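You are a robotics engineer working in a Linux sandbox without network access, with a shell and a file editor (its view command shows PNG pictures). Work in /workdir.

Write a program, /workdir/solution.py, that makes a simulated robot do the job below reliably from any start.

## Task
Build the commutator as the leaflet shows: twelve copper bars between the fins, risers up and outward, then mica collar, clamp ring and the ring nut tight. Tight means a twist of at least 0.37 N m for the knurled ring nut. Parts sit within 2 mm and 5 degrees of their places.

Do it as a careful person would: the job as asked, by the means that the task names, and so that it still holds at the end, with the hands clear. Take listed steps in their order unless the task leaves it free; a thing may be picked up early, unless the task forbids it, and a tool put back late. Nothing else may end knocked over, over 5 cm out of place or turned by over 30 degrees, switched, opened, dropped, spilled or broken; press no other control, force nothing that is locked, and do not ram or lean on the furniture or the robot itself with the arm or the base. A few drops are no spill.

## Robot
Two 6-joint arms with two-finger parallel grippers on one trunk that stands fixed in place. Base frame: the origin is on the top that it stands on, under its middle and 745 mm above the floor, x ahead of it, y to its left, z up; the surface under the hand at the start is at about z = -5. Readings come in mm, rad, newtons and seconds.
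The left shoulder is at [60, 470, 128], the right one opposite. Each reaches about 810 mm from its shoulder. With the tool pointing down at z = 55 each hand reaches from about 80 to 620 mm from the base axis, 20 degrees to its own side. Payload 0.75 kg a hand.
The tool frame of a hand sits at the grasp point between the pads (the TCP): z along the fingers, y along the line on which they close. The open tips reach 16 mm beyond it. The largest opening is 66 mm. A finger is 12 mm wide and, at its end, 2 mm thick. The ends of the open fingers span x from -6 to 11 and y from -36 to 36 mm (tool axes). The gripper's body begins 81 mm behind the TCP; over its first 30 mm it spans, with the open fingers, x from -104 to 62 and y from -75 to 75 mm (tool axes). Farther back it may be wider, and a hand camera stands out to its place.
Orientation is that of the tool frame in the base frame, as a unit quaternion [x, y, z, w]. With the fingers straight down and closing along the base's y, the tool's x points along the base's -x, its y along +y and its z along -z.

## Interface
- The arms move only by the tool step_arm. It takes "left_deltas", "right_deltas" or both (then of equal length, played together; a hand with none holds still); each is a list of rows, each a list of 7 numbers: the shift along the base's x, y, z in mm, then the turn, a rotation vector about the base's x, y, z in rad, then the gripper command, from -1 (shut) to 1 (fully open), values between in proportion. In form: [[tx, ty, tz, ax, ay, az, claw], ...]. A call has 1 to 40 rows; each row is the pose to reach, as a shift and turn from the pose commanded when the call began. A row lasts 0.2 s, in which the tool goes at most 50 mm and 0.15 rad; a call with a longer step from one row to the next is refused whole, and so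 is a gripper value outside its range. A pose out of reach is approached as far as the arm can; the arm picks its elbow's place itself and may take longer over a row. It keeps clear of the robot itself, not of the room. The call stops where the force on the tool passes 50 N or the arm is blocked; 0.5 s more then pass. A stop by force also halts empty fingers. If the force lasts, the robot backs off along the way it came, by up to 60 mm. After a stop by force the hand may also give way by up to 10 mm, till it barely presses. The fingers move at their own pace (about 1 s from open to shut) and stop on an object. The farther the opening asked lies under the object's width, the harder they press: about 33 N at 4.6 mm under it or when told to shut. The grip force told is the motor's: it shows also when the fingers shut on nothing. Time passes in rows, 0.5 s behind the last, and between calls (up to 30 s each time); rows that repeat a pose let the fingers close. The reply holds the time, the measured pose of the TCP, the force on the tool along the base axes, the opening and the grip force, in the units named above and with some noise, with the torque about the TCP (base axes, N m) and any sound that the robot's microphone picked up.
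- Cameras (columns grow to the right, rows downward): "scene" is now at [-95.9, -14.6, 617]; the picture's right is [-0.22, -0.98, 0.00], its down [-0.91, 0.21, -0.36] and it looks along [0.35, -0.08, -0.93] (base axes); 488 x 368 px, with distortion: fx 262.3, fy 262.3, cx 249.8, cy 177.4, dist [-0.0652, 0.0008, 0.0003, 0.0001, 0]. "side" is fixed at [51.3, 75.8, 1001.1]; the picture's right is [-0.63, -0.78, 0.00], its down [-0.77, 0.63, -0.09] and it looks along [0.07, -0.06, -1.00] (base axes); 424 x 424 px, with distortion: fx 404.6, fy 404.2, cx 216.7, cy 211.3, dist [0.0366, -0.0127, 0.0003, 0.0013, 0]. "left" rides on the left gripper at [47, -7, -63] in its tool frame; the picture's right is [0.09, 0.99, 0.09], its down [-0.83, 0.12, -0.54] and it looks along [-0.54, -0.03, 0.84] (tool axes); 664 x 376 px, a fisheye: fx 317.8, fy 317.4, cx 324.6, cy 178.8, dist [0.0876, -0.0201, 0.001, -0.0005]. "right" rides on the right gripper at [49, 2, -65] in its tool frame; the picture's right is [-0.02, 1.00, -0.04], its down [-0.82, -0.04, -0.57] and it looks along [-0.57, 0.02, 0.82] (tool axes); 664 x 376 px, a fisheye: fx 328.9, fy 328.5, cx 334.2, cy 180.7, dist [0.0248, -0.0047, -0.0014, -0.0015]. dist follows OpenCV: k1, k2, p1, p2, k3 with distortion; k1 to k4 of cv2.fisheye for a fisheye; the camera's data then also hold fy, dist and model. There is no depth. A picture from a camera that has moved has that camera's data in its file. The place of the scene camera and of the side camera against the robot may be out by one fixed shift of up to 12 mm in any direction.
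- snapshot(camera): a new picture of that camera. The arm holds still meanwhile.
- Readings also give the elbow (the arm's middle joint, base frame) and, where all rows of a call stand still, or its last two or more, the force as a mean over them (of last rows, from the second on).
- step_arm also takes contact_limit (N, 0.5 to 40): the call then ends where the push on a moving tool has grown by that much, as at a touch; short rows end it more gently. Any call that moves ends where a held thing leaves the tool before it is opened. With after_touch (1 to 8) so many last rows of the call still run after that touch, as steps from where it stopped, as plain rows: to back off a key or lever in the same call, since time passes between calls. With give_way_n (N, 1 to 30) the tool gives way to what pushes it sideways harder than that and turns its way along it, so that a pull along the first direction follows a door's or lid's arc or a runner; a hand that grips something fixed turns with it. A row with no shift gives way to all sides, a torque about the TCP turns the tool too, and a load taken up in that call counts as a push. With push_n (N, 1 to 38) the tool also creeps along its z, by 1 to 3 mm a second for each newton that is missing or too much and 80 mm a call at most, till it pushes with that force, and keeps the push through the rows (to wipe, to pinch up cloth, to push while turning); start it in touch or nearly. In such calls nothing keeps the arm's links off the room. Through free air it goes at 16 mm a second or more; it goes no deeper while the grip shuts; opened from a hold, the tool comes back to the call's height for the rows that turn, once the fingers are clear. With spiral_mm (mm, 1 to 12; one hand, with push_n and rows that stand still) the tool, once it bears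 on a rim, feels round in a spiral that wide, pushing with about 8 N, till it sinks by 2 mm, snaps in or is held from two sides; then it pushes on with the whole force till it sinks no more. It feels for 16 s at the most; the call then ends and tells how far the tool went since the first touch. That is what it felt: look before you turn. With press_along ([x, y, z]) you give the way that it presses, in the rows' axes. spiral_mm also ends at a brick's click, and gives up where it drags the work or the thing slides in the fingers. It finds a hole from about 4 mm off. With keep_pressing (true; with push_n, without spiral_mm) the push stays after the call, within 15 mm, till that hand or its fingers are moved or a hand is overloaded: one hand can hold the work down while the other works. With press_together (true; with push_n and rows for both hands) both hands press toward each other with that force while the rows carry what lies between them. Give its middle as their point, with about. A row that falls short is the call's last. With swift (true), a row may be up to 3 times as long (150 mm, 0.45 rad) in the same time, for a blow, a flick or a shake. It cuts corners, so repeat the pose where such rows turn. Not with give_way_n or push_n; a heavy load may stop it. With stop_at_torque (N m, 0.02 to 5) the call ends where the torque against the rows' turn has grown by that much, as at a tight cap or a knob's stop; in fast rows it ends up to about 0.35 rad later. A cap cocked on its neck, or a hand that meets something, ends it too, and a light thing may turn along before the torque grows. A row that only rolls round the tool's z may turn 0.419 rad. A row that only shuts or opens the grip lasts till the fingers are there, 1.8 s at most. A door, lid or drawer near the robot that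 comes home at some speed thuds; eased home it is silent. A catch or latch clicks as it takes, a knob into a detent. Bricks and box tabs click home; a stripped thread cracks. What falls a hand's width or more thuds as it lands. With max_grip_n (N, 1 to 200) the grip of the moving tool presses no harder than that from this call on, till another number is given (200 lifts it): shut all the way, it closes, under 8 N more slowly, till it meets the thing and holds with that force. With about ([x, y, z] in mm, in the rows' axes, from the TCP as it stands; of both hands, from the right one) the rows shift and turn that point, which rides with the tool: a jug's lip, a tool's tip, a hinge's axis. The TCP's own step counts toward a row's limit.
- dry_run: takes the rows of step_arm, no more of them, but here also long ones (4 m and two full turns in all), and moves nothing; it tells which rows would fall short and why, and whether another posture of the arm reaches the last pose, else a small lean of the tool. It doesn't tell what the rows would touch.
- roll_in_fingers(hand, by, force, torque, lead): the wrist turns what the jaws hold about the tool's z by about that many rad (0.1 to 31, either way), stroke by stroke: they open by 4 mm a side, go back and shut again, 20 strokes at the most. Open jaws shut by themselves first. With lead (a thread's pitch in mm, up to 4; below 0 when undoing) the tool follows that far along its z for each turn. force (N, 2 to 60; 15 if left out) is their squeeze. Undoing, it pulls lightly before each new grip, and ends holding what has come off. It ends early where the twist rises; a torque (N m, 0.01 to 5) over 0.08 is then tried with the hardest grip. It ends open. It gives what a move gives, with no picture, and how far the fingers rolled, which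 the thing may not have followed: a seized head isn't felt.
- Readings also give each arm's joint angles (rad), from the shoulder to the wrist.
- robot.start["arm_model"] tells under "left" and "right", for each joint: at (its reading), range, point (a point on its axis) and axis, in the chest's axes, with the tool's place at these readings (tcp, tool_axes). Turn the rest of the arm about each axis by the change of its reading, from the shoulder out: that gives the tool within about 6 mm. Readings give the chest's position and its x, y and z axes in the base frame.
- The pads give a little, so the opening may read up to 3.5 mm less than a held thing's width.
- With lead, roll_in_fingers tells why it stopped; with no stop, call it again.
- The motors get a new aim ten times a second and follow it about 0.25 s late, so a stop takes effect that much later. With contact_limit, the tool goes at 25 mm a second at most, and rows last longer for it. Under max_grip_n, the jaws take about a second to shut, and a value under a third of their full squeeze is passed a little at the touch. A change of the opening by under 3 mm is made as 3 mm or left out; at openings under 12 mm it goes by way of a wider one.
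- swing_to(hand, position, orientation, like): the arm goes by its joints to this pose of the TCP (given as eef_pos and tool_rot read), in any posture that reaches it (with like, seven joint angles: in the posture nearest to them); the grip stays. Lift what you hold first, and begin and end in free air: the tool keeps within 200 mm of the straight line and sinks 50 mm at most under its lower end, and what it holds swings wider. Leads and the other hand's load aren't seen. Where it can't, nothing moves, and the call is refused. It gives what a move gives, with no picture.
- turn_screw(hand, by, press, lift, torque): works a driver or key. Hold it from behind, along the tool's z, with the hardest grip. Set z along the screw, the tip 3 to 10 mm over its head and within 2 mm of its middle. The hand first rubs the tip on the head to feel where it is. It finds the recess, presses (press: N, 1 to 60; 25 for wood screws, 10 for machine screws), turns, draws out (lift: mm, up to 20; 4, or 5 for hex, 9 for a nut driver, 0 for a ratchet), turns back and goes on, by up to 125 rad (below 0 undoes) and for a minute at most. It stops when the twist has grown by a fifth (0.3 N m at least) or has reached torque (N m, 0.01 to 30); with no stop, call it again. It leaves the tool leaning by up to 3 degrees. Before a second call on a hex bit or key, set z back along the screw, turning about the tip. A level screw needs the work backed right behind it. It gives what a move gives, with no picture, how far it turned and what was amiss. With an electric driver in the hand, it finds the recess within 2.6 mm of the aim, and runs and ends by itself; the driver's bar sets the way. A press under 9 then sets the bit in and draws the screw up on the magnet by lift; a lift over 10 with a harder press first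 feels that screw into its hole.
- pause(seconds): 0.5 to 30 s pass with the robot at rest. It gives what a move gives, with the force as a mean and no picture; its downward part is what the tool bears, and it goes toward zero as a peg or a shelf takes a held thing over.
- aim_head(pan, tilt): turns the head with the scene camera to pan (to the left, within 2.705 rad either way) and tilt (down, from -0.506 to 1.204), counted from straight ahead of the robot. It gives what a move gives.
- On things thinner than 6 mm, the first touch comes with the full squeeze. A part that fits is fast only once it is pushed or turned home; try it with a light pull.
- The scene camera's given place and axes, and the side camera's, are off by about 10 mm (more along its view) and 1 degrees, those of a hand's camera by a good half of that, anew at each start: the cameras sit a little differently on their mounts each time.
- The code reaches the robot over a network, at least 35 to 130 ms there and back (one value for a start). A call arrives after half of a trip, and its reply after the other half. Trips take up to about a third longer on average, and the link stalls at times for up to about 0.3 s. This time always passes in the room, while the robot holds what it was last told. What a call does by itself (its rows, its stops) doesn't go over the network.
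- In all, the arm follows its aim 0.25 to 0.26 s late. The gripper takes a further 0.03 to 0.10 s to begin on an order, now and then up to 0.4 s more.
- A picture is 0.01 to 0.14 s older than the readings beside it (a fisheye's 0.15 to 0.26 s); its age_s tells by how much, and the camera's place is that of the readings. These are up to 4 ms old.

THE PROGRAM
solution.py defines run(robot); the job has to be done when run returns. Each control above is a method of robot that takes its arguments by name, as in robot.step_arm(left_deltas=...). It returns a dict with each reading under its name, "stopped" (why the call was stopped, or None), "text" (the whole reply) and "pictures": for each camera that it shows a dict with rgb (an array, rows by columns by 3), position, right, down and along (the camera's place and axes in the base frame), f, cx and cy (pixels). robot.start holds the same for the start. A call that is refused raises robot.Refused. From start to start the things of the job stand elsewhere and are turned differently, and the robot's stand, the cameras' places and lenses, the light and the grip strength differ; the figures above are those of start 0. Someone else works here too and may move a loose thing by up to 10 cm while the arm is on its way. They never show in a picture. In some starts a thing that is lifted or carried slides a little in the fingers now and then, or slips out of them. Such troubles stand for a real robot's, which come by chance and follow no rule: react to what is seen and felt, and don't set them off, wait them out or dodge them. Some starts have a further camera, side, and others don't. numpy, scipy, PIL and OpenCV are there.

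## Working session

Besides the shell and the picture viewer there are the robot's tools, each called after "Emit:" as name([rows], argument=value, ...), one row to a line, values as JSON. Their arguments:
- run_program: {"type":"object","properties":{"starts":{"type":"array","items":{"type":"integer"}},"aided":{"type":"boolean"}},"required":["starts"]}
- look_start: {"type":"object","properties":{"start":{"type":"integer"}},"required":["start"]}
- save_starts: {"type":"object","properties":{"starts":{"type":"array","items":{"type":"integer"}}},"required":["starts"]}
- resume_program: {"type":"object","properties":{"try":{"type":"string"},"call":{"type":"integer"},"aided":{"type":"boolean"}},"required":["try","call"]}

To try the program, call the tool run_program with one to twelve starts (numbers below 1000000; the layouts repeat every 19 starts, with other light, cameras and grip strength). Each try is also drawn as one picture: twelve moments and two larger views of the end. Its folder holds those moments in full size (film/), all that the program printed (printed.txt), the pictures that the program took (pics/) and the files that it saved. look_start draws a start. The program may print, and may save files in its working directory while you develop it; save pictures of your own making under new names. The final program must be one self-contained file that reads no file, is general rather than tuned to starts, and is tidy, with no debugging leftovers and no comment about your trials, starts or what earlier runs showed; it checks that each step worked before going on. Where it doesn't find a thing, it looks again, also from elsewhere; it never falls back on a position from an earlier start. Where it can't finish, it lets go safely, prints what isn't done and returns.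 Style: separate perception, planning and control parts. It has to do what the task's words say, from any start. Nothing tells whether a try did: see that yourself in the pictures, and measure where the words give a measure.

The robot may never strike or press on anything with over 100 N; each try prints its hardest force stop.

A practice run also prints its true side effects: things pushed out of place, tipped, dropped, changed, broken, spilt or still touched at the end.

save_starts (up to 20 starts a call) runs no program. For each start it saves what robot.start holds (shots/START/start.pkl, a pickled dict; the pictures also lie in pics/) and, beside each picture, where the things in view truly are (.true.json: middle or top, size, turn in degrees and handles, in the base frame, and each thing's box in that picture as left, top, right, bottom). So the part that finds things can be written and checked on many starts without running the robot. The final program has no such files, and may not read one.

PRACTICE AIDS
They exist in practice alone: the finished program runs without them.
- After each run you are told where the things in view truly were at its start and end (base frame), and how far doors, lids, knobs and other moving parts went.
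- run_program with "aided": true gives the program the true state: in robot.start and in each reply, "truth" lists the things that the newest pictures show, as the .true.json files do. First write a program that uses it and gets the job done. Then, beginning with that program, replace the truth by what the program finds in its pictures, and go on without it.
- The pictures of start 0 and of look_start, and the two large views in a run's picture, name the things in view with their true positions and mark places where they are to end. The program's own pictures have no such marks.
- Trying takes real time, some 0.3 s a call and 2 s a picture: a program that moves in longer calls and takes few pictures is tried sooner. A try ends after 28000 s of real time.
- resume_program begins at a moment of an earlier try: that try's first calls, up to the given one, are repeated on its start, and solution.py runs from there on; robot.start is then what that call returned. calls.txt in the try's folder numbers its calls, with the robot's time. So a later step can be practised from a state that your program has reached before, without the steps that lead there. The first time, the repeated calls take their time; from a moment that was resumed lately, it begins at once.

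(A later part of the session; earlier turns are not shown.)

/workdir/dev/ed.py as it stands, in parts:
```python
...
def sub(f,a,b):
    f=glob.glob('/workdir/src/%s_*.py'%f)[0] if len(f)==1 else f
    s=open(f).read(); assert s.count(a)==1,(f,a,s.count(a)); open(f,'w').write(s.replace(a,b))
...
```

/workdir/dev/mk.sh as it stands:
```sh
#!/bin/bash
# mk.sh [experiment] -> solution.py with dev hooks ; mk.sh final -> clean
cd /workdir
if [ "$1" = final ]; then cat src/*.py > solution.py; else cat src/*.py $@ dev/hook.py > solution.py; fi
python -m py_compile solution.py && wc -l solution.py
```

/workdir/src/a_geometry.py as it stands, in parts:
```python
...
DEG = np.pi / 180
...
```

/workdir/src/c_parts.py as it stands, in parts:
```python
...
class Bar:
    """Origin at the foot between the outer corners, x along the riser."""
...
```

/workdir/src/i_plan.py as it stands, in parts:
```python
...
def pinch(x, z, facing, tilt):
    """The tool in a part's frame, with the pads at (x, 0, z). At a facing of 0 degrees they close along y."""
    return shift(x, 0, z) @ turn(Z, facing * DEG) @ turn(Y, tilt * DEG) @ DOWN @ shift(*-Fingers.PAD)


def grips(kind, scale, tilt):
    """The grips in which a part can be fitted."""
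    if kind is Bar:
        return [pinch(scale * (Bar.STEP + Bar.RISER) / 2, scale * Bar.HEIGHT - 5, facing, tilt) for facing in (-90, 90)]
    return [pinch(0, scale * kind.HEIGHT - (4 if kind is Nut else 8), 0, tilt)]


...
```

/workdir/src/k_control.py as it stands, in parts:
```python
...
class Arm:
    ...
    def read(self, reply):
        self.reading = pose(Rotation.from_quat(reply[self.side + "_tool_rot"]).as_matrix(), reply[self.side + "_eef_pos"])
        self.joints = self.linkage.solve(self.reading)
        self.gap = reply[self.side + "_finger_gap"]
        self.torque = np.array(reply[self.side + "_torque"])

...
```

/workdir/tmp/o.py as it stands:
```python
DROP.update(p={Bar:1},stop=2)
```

```bash
cd /workdir && cat src/l_hands.py src/m_builder.py; cat dev/ed.py dev/show.py dev/lib.py
```

```text
class Hands:
    """Moves one arm at a time, and takes, hands over and lets go of parts."""

    WEIGHTS = {Bar: 1.1, Collar: 0.3, ClampRing: 2.7, Nut: 1.2}

    def __init__(self, robot):
        self.arms = [Arm(robot, side) for side in ("left", "right")]
        self.planner = Planner(self.arms, robot.start["pictures"]["scene"]["position"])
        self.scene = self.held = None

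    def in_turn(self):
        return sorted(self.arms, key=lambda arm: arm is not self.arm)

    def look(self):
        return Look(self.arm.picture(), self.arm)

    def travel(self, goal, hang=40.0, radius=50.0):
        obstacles = self.scene.obstacles() if self.scene else np.zeros((0, 4))
        self.arm.move(*self.planner.route(self.arm.tool, goal, obstacles, hang, radius))

    def park(self, but=None):
        for arm in self.in_turn():
            parking = self.planner.parking(arm)
            if arm is not but and length(difference(parking, arm.tool)) > 20:
                self.arm = arm
                self.travel(parking)

    def use(self, arm):
        self.park(but=arm)
        self.arm = arm

    def sight(self, part, doubt, tilt):
        """Looks at a part again before the fingers come close to it."""
        kind, things = part.kind, self.scene.things(part)
        if self.held:
            things = [(Fingers.solid(self.held.arm.gap), part.place @ self.held.grip)]
        spin = 0.02 * doubt if kind is Bar else 0.001
        fit = self.look().find(self.scene.resting[kind], part.place, [doubt] * 3 + [tilt, tilt, spin], things)
        if fit.score < Fit.FAINT:
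            self.forget(part, f"a {kind.NAME} is not where it was seen")
        part.place = fit.place

    def forget(self, part, reason):
        """Gives up on a part until it has been found anew."""
        if part in self.scene.loose:
            self.scene.loose.remove(part)
            self.scene.lost = part.middle
        raise Trouble(reason)

    def grasp(self, plan, doubt=6.0, tilt=0.025):
        arm, part, name = self.arm, plan.part, plan.part.kind.NAME
        arm.opening = 36 if part.kind is Bar else Fingers.OPEN
        self.travel(plan.pick @ shift(z=-2 * doubt - (23 if part.kind is Bar else 48)))
        self.sight(part, doubt, tilt)
        arm.opening = plan.opening
        arm.settle(plan.pick @ shift(z=-16))
        self.sight(part, 2, tilt)
        if arm.move(plan.pick, step=20, touching=True)[:3] @ plan.pick[:3, 2] > 5:
            self.forget(part, f"something keeps the fingers from a {name}")
        arm.settle(plan.pick, tries=2)
        arm.grip(0)
        if abs(arm.gap + 1 - plan.width) > 3:
            self.forget(part, f"the grip missed a {name}")
        plan.grip = inverse(part.place @ plan.spin) @ arm.tool
        self.held, arm.load = plan, self.WEIGHTS[part.kind]

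    def take(self, plan):
        self.use(plan.arm)
        self.grasp(plan)
        self.scene.loose.remove(plan.part)
        self.arm.move(shift(z=22) @ self.arm.tool, step=8)

    def release(self, spare):
        """Stops pressing, opens the fingers by so much and draws them back."""
        arm = self.arm
        if self.held and self.held.arm is arm:
            self.held = None
        arm.load = 0.0
        arm.relax()
        arm.grip(min(arm.gap + spare, Fingers.OPEN))
        arm.move(arm.tool @ shift(z=-22), step=8)

    def see_held(self):
        """Sees how the part lies in the fingers, where it may have slid or swung. Returns the look."""
        plan, look = self.held, self.look()
        kind, pads = plan.part.kind, shift(*Fingers.PAD)
        doubt = [1.5, 3, 3, 0.08, 0.03, 0.03] if kind is Bar else [3, 3, 3, 0.06, 0.06, 0.001]
        for angle in (0, -10, 10, -20, 20):
            expected = look.tool @ pads @ turn(Y, angle * DEG) @ inverse(plan.grip @ pads)
            fit = look.find(self.scene.shapes[kind], expected, doubt)
            if fit.score > Fit.SOUND:
                plan.grip = inverse(fit.place) @ look.tool
                break
        return look

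    def carry(self, place):
        """Brings the held part to a pose, high enough for it to turn over on the way."""
        self.travel(place @ self.held.grip, 85, 70)

    def hand_over(self):
        """Lets the other hand take the held part in its usual grip."""
        giver, taking = self.arm, self.planner.handover(self.scene, self.held)
        self.carry(taking.part.place)
        giver.settle(taking.part.place @ self.held.grip, within=3)
        taking.part.place = giver.tool @ inverse(self.held.grip)
        self.arm = taking.arm
        self.grasp(taking, 10, 0.08)
        self.arm = giver
        self.release(12)
        giver.move(giver.tool @ shift(z=-60))
        self.use(taking.arm)

    def set_down(self):
        arm, plan = self.arm, self.held
        place = self.planner.clearing(self.scene, plan)
        self.carry(shift(z=20) @ place)
        self.see_held()
        arm.settle(shift(z=12) @ place @ plan.grip)
        arm.move(shift(z=-7) @ place @ plan.grip, step=3, touching=True)
        part = Part(plan.part.kind, pose(place[:3, :3], (arm.tool @ inverse(plan.grip))[:3, 3]))
        self.release(12)
        self.scene.loose.append(part)

    def free(self):
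        """After a setback: draws back an empty hand, and sets down what is still held."""
        if self.held and self.held.arm.gap < Arm.EMPTY:
            self.scene.lost = np.r_[self.held.arm.tool[:2, 3], self.scene.table + 25]
            self.held.arm.load, self.held = 0.0, None
        if not self.held or self.held.arm is not self.arm:
            self.release(8)
        if self.held:
            self.use(self.held.arm)
            self.set_down()


class Scout:
    """Takes the hands' cameras round to find things."""

    def __init__(self, hands):
        self.hands, self.planner = hands, hands.planner
        self.surveys = 0

    def visit(self, arm, poses):
        self.hands.use(arm)
        looks = []
        for lookout in poses:
            self.hands.travel(lookout)
            if arm.opening < Fingers.OPEN:
                arm.grip(Fingers.OPEN)
            looks.append(self.hands.look())
        return looks

    def survey(self):
        self.surveys += 1
        return [look for arm in self.hands.in_turn()
                for look in self.visit(arm, self.planner.survey(arm, self.surveys % 2 == 0))]

    def find_fingers(self, arm, calibration):
        for yaw in (0, -60, 60):
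            arm.move(self.planner.parking(arm) @ turn(Z, yaw * DEG))
            if calibration.see_fingers(arm, View(arm.picture())):
                return
        raise Trouble(f"the {arm.side} camera does not show its fingers")

    def explore(self):
        """Finds the hub, calibrates both hands on it, and returns the scene with the parts."""
        calibration = Calibration(self.hands.arms)
        for arm in self.hands.arms:
            arm.opening = Fingers.OPEN
            self.find_fingers(arm, calibration)
        looks = self.survey()
        if not calibration.spot_hub(looks):
            raise Trouble("the hub is not to be seen")
        for arm in self.hands.in_turn():
            views = self.visit(arm, self.planner.hub_views(arm, calibration.hub))
            if not sum(calibration.see_hub(look, 10) for look in views):
                raise Trouble(f"the {arm.side} camera does not show the hub")
        scene = Scene(calibration.hub, calibration.scale)
        scene.search(looks)
        return scene

    def examine(self, scene, kind, point):
        """Looks closely for a part round a point; tells whether it is there."""
        arm = self.planner.nearest(point)
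        looks = self.visit(arm, self.planner.close_views(arm, point, scene))
        if len(looks) < 2:
            return False
        closer = [spot for spot in scene.suspects(kind, looks, point) if length(spot - point) < 35]
        return any(scene.identify(kind, looks, spot) for spot in closer[:1] + [point])

    def seek(self, scene, kind):
        """Finds a missing part: first among all that stands upright, then wherever something like it shows."""
        near, scene.lost = scene.hub[:3, 3] + 40 * Z if scene.lost is None else scene.lost, None
        looks = self.survey()
        scene.search(looks)
        scene.loose = [part for part in scene.loose if part.kind is not kind or length(part.middle - near) > 20]
        if scene.lacks(kind):
            points = scene.suspects(kind, looks, near)[:4] + [near]
            if not any(self.examine(scene, kind, point) for point in points):
                raise Trouble(f"a {kind.NAME} is not to be found")


class Builder:
    """Runs the job step by step, and checks each step."""

    SETBACKS, REPEATS = 16, 4
    TIGHT, AMPLY_TIGHT = 0.45, 0.6

    def __init__(self, robot):
        self.hands = Hands(robot)
        self.scout = Scout(self.hands)
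        self.drags = []
        self.tight = False

    @property
    def arm(self):
        return self.hands.arm

    @property
    def scene(self):
        return self.hands.scene

    # ------------------------------------------------------------------------------ fitting a part

    def as_seen(self, look, seat, kind, place):
        """The seat as this look shows the hub, past a part at place."""
        scene = self.scene
        hub = look.find(scene.shapes[Hub], scene.hub, [2, 2, 2, 0.01, 0.01, 0.01],
                        scene.things()[1:] + [(scene.shapes[kind], place)])
        return hub.place @ inverse(scene.hub) @ seat if hub.score > Fit.SOUND and hub.sight > 60 else seat

    def insert_bar(self, plan):
        """Lowers the bar a little outside its slot, wedges it in between the fins and pushes it down."""
        arm, tip = self.arm, turn(Y, DEG)
        above = plan.seat @ shift(8, 0, Bar.HEIGHT * self.scene.scale + 9)
        self.hands.travel(above @ plan.grip, plan.grip[2, 3] + 9, Bar.RADIUS + 8)
        for _ in range(3):
            look = self.hands.see_held()
            seat = self.as_seen(look, plan.seat, Bar, look.tool @ inverse(plan.grip))
            arm.settle(seat @ shift(8, 0, 41) @ plan.grip, within=1.2)
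            if arm.move(seat @ shift(8, 0, 20) @ tip @ plan.grip, step=6, touching=True)[2] > -5:
                arm.move(seat @ shift(-3, 0, 20) @ tip @ plan.grip, step=4, touching=True)
                arm.move(seat @ shift(-2, 0, 9) @ tip @ plan.grip, seat @ shift(z=-4) @ plan.grip, step=4, touching=True)
                if (inverse(seat) @ arm.tool @ inverse(plan.grip))[2, 3] < 1.5:
                    return self.hands.release(8)
            arm.move(shift(z=20) @ arm.tool, above @ plan.grip, step=8)
        raise Trouble("a bar does not go into its slot")

    def slip_on(self, plan):
        """Lowers a round part over the shaft as far as it goes."""
        arm, kind, k = self.arm, plan.part.kind, self.scene.scale
        top = k * (Hub.SHAFT_TOP - kind.SEAT)
        bottom = top - 10 * k if kind is Nut else 0
        self.hands.travel(plan.seat @ shift(z=top + 15) @ plan.grip, plan.grip[2, 3] + 15, kind.RADIUS + 15)
        for _ in range(3):
            arm.settle(plan.seat @ shift(z=top + 8) @ plan.grip)
            self.hands.see_held()
            arm.settle(plan.seat @ shift(z=top + 4) @ plan.grip, within=1.0, tries=5)
            if all(arm.move(plan.seat @ shift(z=z) @ plan.grip, step=4, touching=True)[2] > -6.5
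                   for z in (top - 8, (top + bottom) / 2 - 6, bottom - 4)):
                return self.hands.release(12)
        raise Trouble(f"the {kind.NAME} does not go over the shaft")

    def inspect(self, plan):
        """Counts a part as fitted once a look shows it in its seat."""
        scene, kind = self.scene, plan.part.kind
        scene.lost = Part(kind, plan.seat).middle
        self.arm.opening = 50 if kind is Bar else Fingers.OPEN
        for height, yaw in ((55, 0), (75, 40)):
            view = shift(z=height) @ plan.seat @ plan.grip
            self.arm.move(view @ turn(Z, -yaw * DEG * np.sign(self.arm.joints[5])), step=20)
            look = self.hands.look()
            seat = self.as_seen(look, plan.seat, kind, plan.seat)
            fit = look.find(scene.shapes[kind], seat @ shift(z=6 * (kind is Nut)),
                            [2, 2, 4, 0.03, 0.03, 0.03 if kind is Bar else 0.001], scene.things())
            if fit.score > Fit.SOUND and Part(kind, fit.place).sits_on(seat):
                scene.fitted.append(Part(kind, plan.seat))
                scene.lost = None
                return
        raise Trouble(f"a {kind.NAME} is not in its seat")

    def fit(self, kind):
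        """Fits one more part of this kind, or stands up one that has fallen over."""
        plan = self.hands.planner.choose(self.scene, kind, self.arm)
        if plan.cost >= Planner.IMPOSSIBLE:
            self.hands.forget(plan.part, f"a {kind.NAME} is out of reach")
        self.hands.take(plan)
        if plan.seat is None:
            if not plan.from_above:
                self.hands.hand_over()
            self.hands.set_down()
        else:
            (self.insert_bar if kind is Bar else self.slip_on)(plan)
            self.inspect(plan)

    # ------------------------------------------------------------------------------ the nut

    def over_nut(self, height, wind):
        """Opens the hand over the nut with the wrist wound back. Returns the nut's height and the pose to grip it."""
        scene, seat = self.scene, self.scene.fitted[-1].place
        grip = pinch(0, Nut.HEIGHT * scene.scale - 2, 0, 0)
        grip = turn(Z, self.arm.joints_for(seat @ grip)[5] + wind) @ grip
        self.arm.opening = width(Nut, scene.scale) + 13
        for above in (16, 40):
            self.hands.travel(seat @ shift(z=height + above) @ grip, hang=0)
            fit = self.hands.look().find(scene.shapes[Nut], seat @ shift(z=height), [2, 2, 3, 0.03, 0.03, 0.001],
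                                         scene.things()[:1])
            if fit.score > Fit.FAINT:
                return fit.place[2, 3] - seat[2, 3], pose(seat[:3, :3], fit.place[:3, 3]) @ grip
        scene.lost = scene.fitted.pop().middle
        raise Trouble("the ring nut is not on the shaft")

    def stroke(self, step):
        """Turns the nut as far as the wrist goes. Returns the most twist on it, beyond that of turning freely."""
        arm = self.arm
        with contextlib.suppress(Trouble):
            arm.roll(Arm.ROLL - 0.3 - arm.joints[5], Nut.PITCH, step, stop_at_torque=0.35)
            self.drags.append(arm.torque[2])
            return 0.0
        drag, most = np.median(self.drags[:3] or [0.2]), 0.0
        for _ in range(24):
            arm.roll(DEG, Nut.PITCH)
            rise = arm.torque[2] - drag - most
            most += max(rise, 0)
            if most > self.AMPLY_TIGHT or (most > self.TIGHT and rise < 0.02) or (most > 0 and rise < -0.2):
                break
        return most

    def tighten(self):
        over = shift(z=70) @ self.scene.fitted[-1].place @ DOWN
        arm = self.hands.planner.nearest(over[:3, 3])
        self.hands.use(arm)
        self.hands.travel(over @ turn(Z, -arm.joints_for(over)[5]))
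        height = 6.0
        for count in range(10):
            height, grip = self.over_nut(height, Arm.ROLL - count % 3 * 10 * DEG)
            arm.settle(grip, within=1.2, tries=4)
            arm.grip(0)
            arm.relax()
            on_nut = -4 < arm.gap - width(Nut, self.scene.scale) < 1
            twist = self.stroke(0.1 if height > 3 else 0.05) if on_nut else 0.0
            arm.grip(min(arm.gap + 13, Fingers.OPEN))
            if twist > self.TIGHT:
                break
        else:
            raise Trouble("the fingers cannot get the ring nut tight")
        if self.over_nut(height, -arm.joints[5])[0] > 3:
            raise Trouble("the ring nut is tight above its seat")
        self.tight = True

    # ------------------------------------------------------------------------------ the whole job

    def step(self):
        if self.scene is None:
            self.hands.scene = self.scout.explore()
        kind = next(filter(self.scene.seats, KINDS), None)
        if kind is None:
            self.tighten()
        elif self.scene.lost is not None or not self.scene.parts(kind):
            self.scout.seek(self.scene, kind)
        else:
            self.fit(kind)

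    def build(self):
        """Works until the job is done or setbacks keep coming; returns the last of them if it is not done."""
        setbacks = []
        while True:
            try:
                if setbacks:
                    self.hands.free()
                while not self.tight:
                    self.step()
                return None
            except Trouble as trouble:
                setbacks.append(str(trouble))
                if len(setbacks) > self.SETBACKS or setbacks.count(setbacks[-1]) > self.REPEATS:
                    return setbacks[-1]

    def leave(self):
        """Lets go of everything and takes both hands clear of the work."""
        for _ in range(3):
            with contextlib.suppress(Trouble):
                self.hands.free()
                return self.hands.park()

    def undone(self):
        if self.scene is None:
            return "no part is fitted"
        missing = [f"{len(self.scene.seats(kind))} x {kind.NAME} not fitted" for kind in KINDS if self.scene.seats(kind)]
        return ", ".join(missing + ["ring nut not made tight in its seat"])


def run(robot):
    builder = Builder(robot)
    try:
        obstacle = builder.build()
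    finally:
        builder.leave()
    if obstacle:
        print(f"Not done: {builder.undone()} ({obstacle}).")
    else:
        print("Done: twelve bars, the collar and the clamp ring are fitted, and the ring nut is tight.")
import glob
def sub(f,a,b):
    f=glob.glob('/workdir/src/%s_*.py'%f)[0] if len(f)==1 else f
    s=open(f).read(); assert s.count(a)==1,(f,a,s.count(a)); open(f,'w').write(s.replace(a,b))
def between(f,a,b,new):
    f=glob.glob('/workdir/src/%s_*.py'%f)[0] if len(f)==1 else f
    s=open(f).read(); assert s.count(a)==1,(f,a,s.count(a)); i=s.index(a); j=s.index(b,i) if b else len(s); open(f,'w').write(s[:i]+new+s[j:])
# show.py run cols scale n1 n2 ... : pictures of calls with the fitted edges
import sys,pickle,glob,cv2,numpy as np
RUN,cols,sc=sys.argv[1],int(sys.argv[2]),float(sys.argv[3])
exec(open('/workdir/dev/lib.py').read()); st,LOG=load(RUN)
ims=[]
for a in sys.argv[4:]:
    plain=a.endswith('p'); a=a.rstrip('p'); crop=None
    if ':' in a: a,*crop=a.split(':'); crop=[int(c) for c in crop]
    n=int(a)
    r=[r for k,_,r,m in LOG if k=='snapshot' and m==n][0]; name,p=list(r['pictures'].items())[0]
    im=((p['rgb'][...,::-1]/255.)**0.75*255).astype(np.uint8); im=cv2.resize(im,None,fx=sc,fy=sc,interpolation=cv2.INTER_CUBIC if sc>1 else cv2.INTER_AREA)
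    for i,f in enumerate([f for k,f,_,m in LOG if k=='fit' and m==n and not plain]):
        for q in f['px']: cv2.circle(im,tuple(np.round(((q+0.5)*sc-0.5)*16).astype(int)),10 if sc>1.5 else 3,[(0,255,0),(255,255,0),(0,255,255),(255,0,255)][i%4],-1,cv2.LINE_AA,4)
    if name in('left','right'): im=np.ascontiguousarray(im[::-1,::-1])
    if crop: im=cv2.getRectSubPix(im,(int(crop[2]*sc),int(crop[3]*sc)),(crop[0]*sc+.5,crop[1]*sc+.5))
    cv2.putText(im,a,(4,16),0,0.5,(0,255,255),1); ims.append(im)
H=max(i.shape[0] for i in ims);W=max(i.shape[1] for i in ims)
ims=[np.pad(i,((0,H-i.shape[0]),(0,W-i.shape[1]),(0,0))) for i in ims]
while len(ims)%cols: ims.append(np.zeros_like(ims[0]))
cv2.imwrite('/workdir/tmp/a.png',np.vstack([np.hstack(ims[i:i+cols]) for i in range(0,len(ims),cols)]))
import glob,pickle,numpy as np,cv2,json,time
np.set_printoptions(suppress=True,linewidth=200,precision=3)
for f in sorted(glob.glob('/workdir/src/*.py')): exec(compile(open(f).read(),f,'exec'))
def snaps(run):
    out=[]
    for k,r in pickle.load(open(glob.glob(f'/workdir/runs/{run}*/log.pkl')[0],'rb')):
        if k=='snap':
            v=View(list(r['pictures'].values())[0]); v.r=r; v.tag=r['tag']; v.side=r['side']; v.raw=list(r['pictures'].values())[0]['rgb']; out.append(v)
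    return out
def draw(v,items,sc=2,crop=None,blockers=(),text=None,gamma=0.7):
    im=((np.asarray(getattr(v,'raw',v.rgb))[...,::-1]/255.)**gamma*255).astype(np.uint8)
    im=cv2.resize(im,None,fx=sc,fy=sc,interpolation=cv2.INTER_CUBIC)
    allp=[]
    for n,(sh,fr) in enumerate(items):
        px=v.edges(sh,fr,blockers)[2]; allp.append(px)
        for p in px: cv2.circle(im,tuple(np.round(((p+0.5)*sc-0.5)*16).astype(int)),12 if sc>1.5 else 6,[(0,255,0),(255,255,0),(0,255,255),(255,0,255)][n%4],-1,cv2.LINE_AA,4)
    if crop:
        c=(allp[0].min(0)+allp[0].max(0))/2*sc if len(allp) and len(allp[0]) else v.centre*sc
        im=cv2.getRectSubPix(im,crop,tuple(float(round(x))+.5 for x in c))
    if v.fisheye: im=np.ascontiguousarray(im[::-1,::-1])
    if text: cv2.putText(im,text,(4,16),0,0.5,(0,255,255),1)
    return im
def sheet(ims,cols,out='/workdir/tmp/a.png'):
    ims=list(ims)
    while len(ims)%cols: ims.append(np.zeros_like(ims[0]))
    cv2.imwrite(out,np.vstack([np.hstack(ims[i:i+cols]) for i in range(0,len(ims),cols)]))
def load(run):
    f=open(sorted(glob.glob('/workdir/runs/%s*/log.pkl'%run))[0],'rb'); st=pickle.load(f); L=[]
    if isinstance(st,tuple): return st
    try:
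        while 1: L.append(pickle.load(f))
    except EOFError: return st,L
def survey(run):
    st,LOG=load(run)
    class Rb: start=st
    arms={s:Arm(Rb,s) for s in('left','right')}; cal=Calibration(list(arms.values()))
    for s,a in arms.items(): cal.see_fingers(a,View(st['pictures'][s]))
    V=[]
    for i,(k,kw,r,n) in enumerate(LOG):
        if k=='view' and kw['tag']=='survey':
            a=arms[kw['side']]; p=LOG[i-1][2]['pictures'][a.side]; a.joints=kw['joints']; a.gap=kw['gap']; v=Look(p,a); v.raw=p['rgb']; v.n=n; V.append(v)
    return st,cal,V
def truth(s):
    T={}
    for cam in ('scene','side','left','right'):
        try: th=json.load(open(f'/workdir/shots/{s}/pics/000_{cam}.true.json'))['things']
        except Exception: continue
        for t in th: T[(t['name'],tuple(t['centre']))]=t
    return list(T.values())
def replay(run):
    """start, arms (final calibration), scene, {n: look factory}, log"""
    st,LOG=load(run)
    class Rb: start=st
    arms={s:Arm(Rb,s) for s in('left','right')}
    c=[kw for k,kw,r,n in LOG if k=='cal'][-1]
    for s,a in arms.items(): a.offsets,a.mount=c['arms'][s]
    pics={n:r['pictures'] for k,kw,r,n in LOG if k=='snapshot'}; views={n:kw for k,kw,r,n in LOG if k=='view'}
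    def look(n):
        kw=views[n]; a=arms[kw['side']]; a.joints=kw['joints']; a.gap=kw['gap']; v=Look(pics[n][a.side],a); v.raw=pics[n][a.side]['rgb']; v.n=n; return v
    return Scene(c['hub'],c['scale']),views,look,LOG
NM={Collar:'mica',ClampRing:'steel',Nut:'knur',Bar:'copper'}
```

```bash
cd /workdir && dev/mk.sh
```

```text
1953 solution.py
```

Emit:
run_program(starts=[15,11])

```text
start 15: the program ran to its end; ended at 996 s after 461 calls; force stops 0; side effects: none; picture: runs/020_start15/film.png
truly, at the start (base frame, mm): copper bar middle [145.0, 319.0, 31.0], turned 9.0 degrees; copper bar middle [152.0, 275.0, 31.0], turned 9.0 degrees; copper bar middle [159.0, 231.0, 31.0], turned -2.0 degrees; copper bar middle [213.0, 331.0, 31.0], turned 9.0 degrees; copper bar middle [221.0, 286.0, 31.0], turned 9.0 degrees; copper bar middle [228.0, 242.0, 31.0], turned 12.0 degrees; copper bar middle [235.0, -147.0, 31.0], turned -14.0 degrees; copper bar middle [225.0, -191.0, 31.0], turned -14.0 degrees; copper bar middle [214.0, -234.0, 31.0], turned -20.0 degrees; copper bar middle [304.0, -164.0, 31.0], turned -24.0 degrees; copper bar middle [292.0, -208.0, 31.0], turned -14.0 degrees; copper bar middle [281.0, -251.0, 31.0], turned -14.0 degrees; mica collar middle [316.0, 218.0, 10.0], turned -110.0 degrees; steel clamp ring middle [351.0, -91.0, 12.0], turned -98.0 degrees; knurled ring nut middle [380.0, -219.0, 6.0], turned -86.0 degrees; pocket block middle [181.0, 280.0, 9.0], turned -81.0 degrees
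truly, at the end (base frame, mm): copper bar middle [262.0, 90.0, 49.0], turned 100.0 degrees; copper bar middle [241.0, 81.0, 49.0], turned 129.0 degrees; copper bar middle [228.0, 63.0, 49.0], turned 159.0 degrees; copper bar middle [311.0, 55.0, 49.0], turned 9.0 degrees; copper bar middle [302.0, 75.0, 49.0], turned 39.0 degrees; copper bar middle [284.0, 89.0, 49.0], turned 69.0 degrees; copper bar middle [253.0, 7.0, 49.0], turned -111.0 degrees; copper bar middle [235.0, 20.0, 49.0], turned -140.0 degrees; copper bar middle [227.0, 41.0, 49.0], turned -171.0 degrees; copper bar middle [310.0, 33.0, 49.0], turned -21.0 degrees; copper bar middle [296.0, 14.0, 49.0], turned -51.0 degrees; copper bar middle [276.0, 5.0, 49.0], turned -81.0 degrees; mica collar middle [269.0, 48.0, 70.0], turned -97.0 degrees; steel clamp ring middle [270.0, 49.0, 74.0], turned -111.0 degrees; knurled ring nut middle [269.0, 48.0, 92.0], turned 61.0 degrees; pocket block middle [181.0, 280.0, 9.0], turned -81.0 degrees
twist 0.53
Done: twelve bars, the collar and the clamp ring are fitted, and the ring nut is tight.
cpu 51 MB 228

start 11: the program ran to its end; ended at 1262 s after 571 calls; force stops 0; side effects: none; picture: runs/020_start11/film.png
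truly, at the start (base frame, mm): copper bar middle [30.0, 199.0, 22.0], turned -1.0 degrees; copper bar middle [29.0, 156.0, 22.0], turned -1.0 degrees; copper bar middle [28.0, 113.0, 22.0], turned -11.0 degrees; copper bar middle [98.0, 198.0, 22.0], turned -1.0 degrees; copper bar middle [97.0, 154.0, 22.0], turned 2.0 degrees; copper bar middle [96.0, 110.0, 22.0], turned -1.0 degrees; copper bar middle [78.0, -188.0, 22.0], turned 3.0 degrees; copper bar middle [80.0, -232.0, 22.0], turned 3.0 degrees; copper bar middle [83.0, -275.0, 22.0], turned 3.0 degrees; copper bar middle [146.0, -184.0, 22.0], turned 3.0 degrees; copper bar middle [148.0, -228.0, 22.0], turned 3.0 degrees; copper bar middle [150.0, -272.0, 22.0], turned -9.0 degrees; mica collar middle [292.0, -150.0, 2.0], turned -110.0 degrees; steel clamp ring middle [262.0, 132.0, 4.0], turned -54.0 degrees; knurled ring nut middle [292.0, -263.0, -2.0], turned -101.0 degrees; leaflet middle [514.0, 33.0, 125.0], turned -88.0 degrees
truly, at the end (base frame, mm): copper bar middle [206.0, 18.0, 40.0], turned 88.0 degrees; copper bar middle [185.0, 13.0, 40.0], turned 119.0 degrees; copper bar middle [168.0, -2.0, 40.0], turned 149.0 degrees; copper bar middle [242.0, -4.0, 40.0], turned 29.0 degrees; copper bar middle [227.0, 13.0, 40.0], turned 59.0 degrees; copper bar middle [247.0, -25.0, 40.0], turned -1.0 degrees; copper bar middle [168.0, -44.0, 40.0], turned -151.0 degrees; copper bar middle [183.0, -59.0, 40.0], turned -121.0 degrees; copper bar middle [204.0, -66.0, 40.0], turned -92.0 degrees; copper bar middle [162.0, -23.0, 40.0], turned 179.0 degrees; copper bar middle [225.0, -61.0, 40.0], turned -62.0 degrees; copper bar middle [241.0, -46.0, 40.0], turned -32.0 degrees; mica collar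 middle [205.0, -24.0, 60.0], turned -88.0 degrees; steel clamp ring middle [205.0, -24.0, 64.0], turned -56.0 degrees; knurled ring nut middle [205.0, -24.0, 82.0], turned -112.0 degrees; pocket block middle [109.0, -230.0, 1.0], turned -87.0 degrees
trouble #130 the grip missed a copper bar
twist 0.6
Done: twelve bars, the collar and the clamp ring are fitted, and the ring nut is tight.
cpu 98 MB 246
```

```bash
cd /workdir && grep -n -B28 -A25 "TROUBLE" runs/020_start11/say.txt | cut -c1-220 | head -90
```

```text
134-   #109 l move [ 39.8 197.4  72.9] left [ 0.7  0.4 -1.6  0.1 -0.2 -0.1] F [-1.2, 0.4, -5.6] gap 17.7 Tz 0.07 
135-#109 INSERT_BAR 
136-   #111 l move [214.   29.6 125.9] left [-0.4  0.4  0.1  0.2 -0.1 -0.1] F [-4.4, 10.1, -3.4] gap 17.7 Tz -0.09 
137-#111 SEE_HELD
138-   #112 find 494 score 0.55 sight 170 [212.3  26.8  70.    1.2  -0.4  89.6] vs exp [ 0.2 -0.2 -1.7  1.1 -0.6  1. ]
139-   #112 find 2007 score 0.50 sight 404 [210.  -24.   13.7  -0.1  -0.1  -1.6] vs exp [-0.3  0.3 -0.   0.1 -0.1 -0. ]
140-   #113 l move [212.2  30.1 110.6] left [ 0.5  0.8 -1.  -0.1  0.3  0.2] F [4.2, -10.4, -1.3] gap 17.7 Tz 0.13 
141-   #114 l move [212.2  30.1 110.6] left [ 0.4  1.1 -1.   0.1  0.3  0.2] F [2.7, -9.7, -0.9] gap 17.7 Tz 0.1 
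142-   #115 l move [212.2  30.1 110.6] left [ 0.3  0.6  0.3 -0.1  0.2  0.2] F [3.3, -10.6, -1.3] gap 17.7 Tz 0.14 
143-   #116 l move [212.3  31.1  89.6] left [ 0.2 -0.6 -1.7 -0.   0.1  0.2] F [0.0, -1.6, 2.0] gap 17.7 Tz -0.03 T
144-   #117 l move [212.   20.1  89.6] left [-0.9 -2.4  0.2 -0.2 -0.2  0. ] F [-2.7, 11.3, -1.5] gap 17.7 Tz -0.1 T
145-   #118 l move [212.1  22.2  65.6] left [-1.1 -0.4 -2.7  0.4  0.1 -0.2] F [0.7, 0.4, 6.2] gap 17.7 Tz -0.03 T
146-#118 RELEASE 
147-   #120 grip [26.] gap 25.7 pad [210.3  22.1  57.2]
148-   #121 l move [212.6  22.5  90.3] left [ 0.2 -0.1  0.1  0.1 -0.1  0. ] F [0.0, 0.4, -4.5] gap 25.7 Tz -0.06 
149-#121 INSPECT 
150-   #122 l move [212.5  21.9 124.6] left [-0.  -2.   0.2  0.2  0.2  0.1] F [-0.6, -1.5, -4.7] gap 49.7 Tz 0.12 
151-   #123 find 2007 score 0.51 sight 383 [210.  -24.1  13.5  -0.1   0.   -1.5] vs exp [-0.4  0.2 -0.2 -0.  -0.1  0.1]
152-   #123 find 494 score 0.58 sight 149 [211.6  19.4  14.5  -0.5  -0.4  88.4] vs exp [ 0.  -0.5  1.  -0.4 -0.5 -0.1]
153-#123 CHOOSE  copper bar 
154-   plan left 5.53 [103.4 110.   -3.3   0.    0.   -2. ] lean 0 tilt 15 slant 15 width 18.6 35 roll 0.26 -> [189.6  14.   13.8   0.    0.  118.4] -1.95 slack 103.0
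155-#123 TAKE 
156-   #125 l move [106.5 118.9  85.9] left [-0.6  0.4 -0.6 -0.1  0.1 -0.4] F [0.1, -1.8, 2.7] gap 35.8 Tz 0.07 
157-   #126 find 386 score 0.65 sight 182 [104.1 109.3  -3.6  -0.4   0.9  -2.1] vs exp [ 0.7 -0.6 -0.3 -0.9 -0.5 -0.1]
158-   #127 l move [106.5 114.4  67.2] left [ 0.3 -0.2 -0.3 -0.2 -0.1  0.2] F [1.2, -1.5, 3.0] gap 35.8 Tz 0.04 
159-   #128 find 386 score 0.61 sight 200 [103.7 109.3  -4.3  -0.2   0.9  -2.2] vs exp [-0.3 -0.1 -0.7 -0.   0.3 -0.2]
160-   #129 l move [106.4 110.   51.1] left [ 0.3  0.2  0.8 -0.3 -0.1  0. ] F [-1.3, -1.3, 3.2] gap 35.8 Tz 0.09 T
161-   #130 grip [0] gap 25.9 pad [104.  109.7  37.7]
162:TROUBLE the grip missed a copper bar
163-#130 FREE
164-#130 RELEASE 
165-   #132 grip [34.] gap 33.7 pad [103.8 109.7  38. ]
166-   #133 l move [104.2 115.8  70.6] left [-0.6 -0.2  2.2  0.2 -0.1 -0.2] F [-0.3, -0.1, -5.3] gap 33.7 Tz -0.08 
167-#133 SEEK  copper bar
168-#133 SURVEY
169-   #135 l move [330. 380. 200.] left [-0.   1.3  0.8  0.  -0.3  0.1] F [-6.2, 1.6, -3.0] gap 33.7 Tz -0.13 
170-   #136 grip [66.] gap 65.7 pad [325.1 378.8 188.9]
171-   #138 l move [300. 240. 200.] left [-1.6 -1.5 -0.1 -0.1  0.2 -0.3] F [-5.4, 5.5, -3.3] gap 65.7 Tz -0.05 
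172-   #140 l move [300.  90. 200.] left [-1.9 -0.3  2.3  0.  -0.   0.1] F [-6.2, 9.7, -4.7] gap 65.7 Tz 0.12 
173-   #143 l move [220.  30. 200.] left [ 1.6 -0.1 -2.6  0.2  0.1  0.1] F [-3.1, 11.7, -5.4] gap 65.7 Tz 0.1 
174-   #146 l move [330. 130. 200.] left [ 0.9 -1.8 -0.5 -0.1 -0.2 -0.1] F [2.0, -4.8, 0.3] gap 65.7 Tz 0.08 
175-   #150 l move [180. 180. 200.] left [-0.3  1.7 -0.9  0.1 -0.   0.1] F [-0.7, 1.5, 0.5] gap 65.7 Tz -0.11 
176-   #153 l move [200. 240. 200.] left [ 0.4 -1.1  0.1  0.4  0.  -0. ] F [1.9, -2.1, 1.1] gap 65.7 Tz 0.09 
177-   #155 l move [340. 340. 200.] left [-0.7  0.4 -0.1 -0.1 -0.1  0.1] F [-5.8, 1.8, -2.9] gap 65.7 Tz 0.09 
178-   #159 l move [260. 330. 200.] left [ 0.3 -0.  -0.8  0.   0.3 -0.4] F [-0.9, 0.6, -1.5] gap 65.7 Tz -0.11 
179-   #162 l move [250. 390. 200.] left [-0.   0.7 -0.  -0.   0.1  0.1] F [-1.8, 2.2, -1.0] gap 65.7 Tz 0.12 
180-   #164 r move [ 330. -380.  200.] left [ 0.9 -0.2 -0.  -0.2  0.3  0.2] F [-4.5, -1.2, -2.4] gap 66.0 Tz 0.07 
181-   #166 r move [ 300. -240.  200.] left [ 0.   0.4  1.1 -0.1  0.1 -0.1] F [-4.3, -5.2, -3.4] gap 66.0 Tz 0.08 
182-   #168 r move [300. -90. 200.] left [-0.3 -0.4  0.7  0.1 -0.1  0. ] F [-6.0, -9.7, -5.6] gap 66.0 Tz -0.04 
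183-   #171 r move [220. -30. 200.] left [-1.6  0.3 -0.1 -0.1  0.1  0.3] F [-2.7, -7.9, -4.5] gap 66.0 Tz -0.07 
184-   #174 r move [ 330. -130.  200.] left [ 1.2 -0.   0.5  0.  -0.3 -0.4] F [2.4, 5.0, 0.2] gap 66.0 Tz -0.07 
185-   #178 r move [ 180. -180.  200.] left [ 0.4  0.7 -1.9 -0.2 -0.1 -0.1] F [-0.8, -3.4, -0.9] gap 66.0 Tz 0.12 
186-   #181 r move [ 200. -240.  200.] left [ 0.6  0.7 -0.2 -0.3  0.1 -0. ] F [2.2, 4.3, 2.5] gap 66.0 Tz -0.08 
187-   #183 r move [ 340. -340.  200.] left [-0.7 -0.6 -0.   0.4 -0.  -0.1] F [-5.1, -3.0, -3.2] gap 66.0 Tz -0.05 
```

View /workdir/runs/020_start11/film.png

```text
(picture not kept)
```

```bash
cd /workdir && python - <<'E'
exec(open('dev/ed.py').read())
sub('i','''        return [pinch(scale * (Bar.STEP + Bar.RISER) / 2, scale * Bar.HEIGHT - 5, facing, tilt) for facing in (-90, 90)]
''','''        clear_of_step = scale * Bar.HEIGHT - 4.5 + 5 * abs(np.sin(tilt * DEG))
        return [pinch(scale * (Bar.STEP + Bar.RISER) / 2, clear_of_step, facing, tilt) for facing in (-90, 90)]
''')
E
echo "DROP.update(p={Bar:1},stop=3)" > tmp/o.py; dev/mk.sh dev/e10.py tmp/o.py
```

```text
1983 solution.py
```

Emit:
run_program(starts=[2,9])

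```text
start 2: the program ran to its end; ended at 1079 s after 425 calls; force stops 0; side effects: none; picture: runs/021_start2/film.png
truly, at the start (base frame, mm): copper bar middle [200.0, 192.0, 28.0], turned 24.0 degrees; copper bar middle [218.0, 151.0, 28.0], turned 24.0 degrees; copper bar middle [236.0, 111.0, 28.0], turned 24.0 degrees; copper bar middle [263.0, 219.0, 28.0], turned 24.0 degrees; copper bar middle [281.0, 179.0, 28.0], turned 24.0 degrees; copper bar middle [299.0, 138.0, 28.0], turned 24.0 degrees; copper bar middle [116.0, -166.0, 28.0], turned -5.0 degrees; copper bar middle [117.0, -211.0, 28.0], turned 1.0 degrees; copper bar middle [117.0, -255.0, 28.0], turned 1.0 degrees; copper bar middle [185.0, -166.0, 28.0], turned 1.0 degrees; copper bar middle [185.0, -210.0, 28.0], turned 1.0 degrees; copper bar middle [186.0, -254.0, 28.0], turned 1.0 degrees; mica collar middle [383.0, 86.0, 7.0], turned -117.0 degrees; steel clamp ring middle [326.0, -191.0, 9.0], turned -85.0 degrees; knurled ring nut middle [262.0, -315.0, 4.0], turned -88.0 degrees; pocket block middle [245.0, 163.0, 6.0], turned -66.0 degrees
truly, at the end (base frame, mm): copper bar middle [232.0, -22.0, 46.0], turned 135.0 degrees; copper bar middle [117.0, 2.0, 22.0], turned 0.0 degrees; copper bar middle [251.0, -11.0, 46.0], turned 106.0 degrees; copper bar middle [263.0, 220.0, 28.0], turned 24.0 degrees; copper bar middle [281.0, 179.0, 28.0], turned 24.0 degrees; copper bar middle [299.0, 139.0, 28.0], turned 24.0 degrees; copper bar middle [116.0, -167.0, 28.0], turned -5.0 degrees; copper bar middle [161.0, 59.0, 22.0], turned 180.0 degrees; copper bar middle [117.0, -255.0, 28.0], turned 1.0 degrees; copper bar middle [253.0, -93.0, 46.0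], turned -104.0 degrees; copper bar middle [185.0, -210.0, 28.0], turned 1.0 degrees; copper bar middle [186.0, -254.0, 28.0], turned 1.0 degrees; mica collar middle [383.0, 86.0, 7.0], turned -117.0 degrees; steel clamp ring middle [326.0, -191.0, 9.0], turned -85.0 degrees; knurled ring nut middle [262.0, -315.0, 4.0], turned -88.0 degrees; pocket block middle [146.0, -210.0, 6.0], turned -89.0 degrees
trouble #70 let go copper bar no 1 at 0.03
trouble #170 let go copper bar no 2 at 0.65
trouble #290 let go copper bar no 3 at 0.58
Done: twelve bars, the collar and the clamp ring are fitted, and the ring nut is tight.
cpu 173 MB 248

start 9: the program ran to its end; ended at 1169 s after 410 calls; force stops 0; side effects: none; picture: runs/021_start9/film.png
truly, at the start (base frame, mm): copper bar middle [121.0, 251.0, 22.0], turned 8.0 degrees; copper bar middle [127.0, 209.0, 22.0], turned 20.0 degrees; copper bar middle [133.0, 166.0, 22.0], turned 14.0 degrees; copper bar middle [187.0, 260.0, 22.0], turned 8.0 degrees; copper bar middle [193.0, 218.0, 22.0], turned 8.0 degrees; copper bar middle [198.0, 175.0, 22.0], turned 8.0 degrees; copper bar middle [157.0, -76.0, 22.0], turned 8.0 degrees; copper bar middle [163.0, -118.0, 22.0], turned 8.0 degrees; copper bar middle [169.0, -161.0, 22.0], turned 8.0 degrees; copper bar middle [223.0, -67.0, 22.0], turned 8.0 degrees; copper bar middle [229.0, -109.0, 22.0], turned 8.0 degrees; copper bar middle [235.0, -151.0, 22.0], turned 8.0 degrees; mica collar middle [363.0, -240.0, 2.0], turned 18.0 degrees; steel clamp ring middle [353.0, -47.0, 4.0], turned -77.0 degrees; knurled ring nut middle [353.0, 145.0, -1.0], turned -98.0 degrees; leaflet middle [510.0, 134.0, 131.0], turned -80.0 degrees
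truly, at the end (base frame, mm): copper bar middle [189.0, 104.0, 39.0], turned 98.0 degrees; copper bar middle [127.0, 209.0, 22.0], turned 20.0 degrees; copper bar middle [133.0, 166.0, 22.0], turned 14.0 degrees; copper bar middle [187.0, 260.0, 22.0], turned 8.0 degrees; copper bar middle [193.0, 218.0, 22.0], turned 8.0 degrees; copper bar middle [291.0, -21.0, 17.0], turned -30.0 degrees; copper bar middle [162.0, 38.0, 39.0], turned -141.0 degrees; copper bar middle [163.0, -118.0, 22.0], turned 8.0 degrees; copper bar middle [179.0, 26.0, 39.0], turned -112.0 degrees; copper bar middle [252.0, -34.0, 3.0], turned -106.0 degrees; copper bar middle [229.0, -109.0, 22.0], turned 8.0 degrees; copper bar middle [235.0, -152.0, 22.0], turned 8.0 degrees; mica collar middle [363.0, -240.0, 2.0], turned 18.0 degrees; steel clamp ring middle [353.0, -47.0, 4.0], turned -77.0 degrees; knurled ring nut middle [353.0, 145.0, -1.0], turned -98.0 degrees; pocket block middle [155.0, 213.0, 1.0], turned -82.0 degrees
trouble #70 let go copper bar no 1 at 0.01
trouble #171 let go copper bar no 2 at 0.76
trouble #310 let go copper bar no 3 at 0.71
Done: twelve bars, the collar and the clamp ring are fitted, and the ring nut is tight.
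cpu 287 MB 250
```

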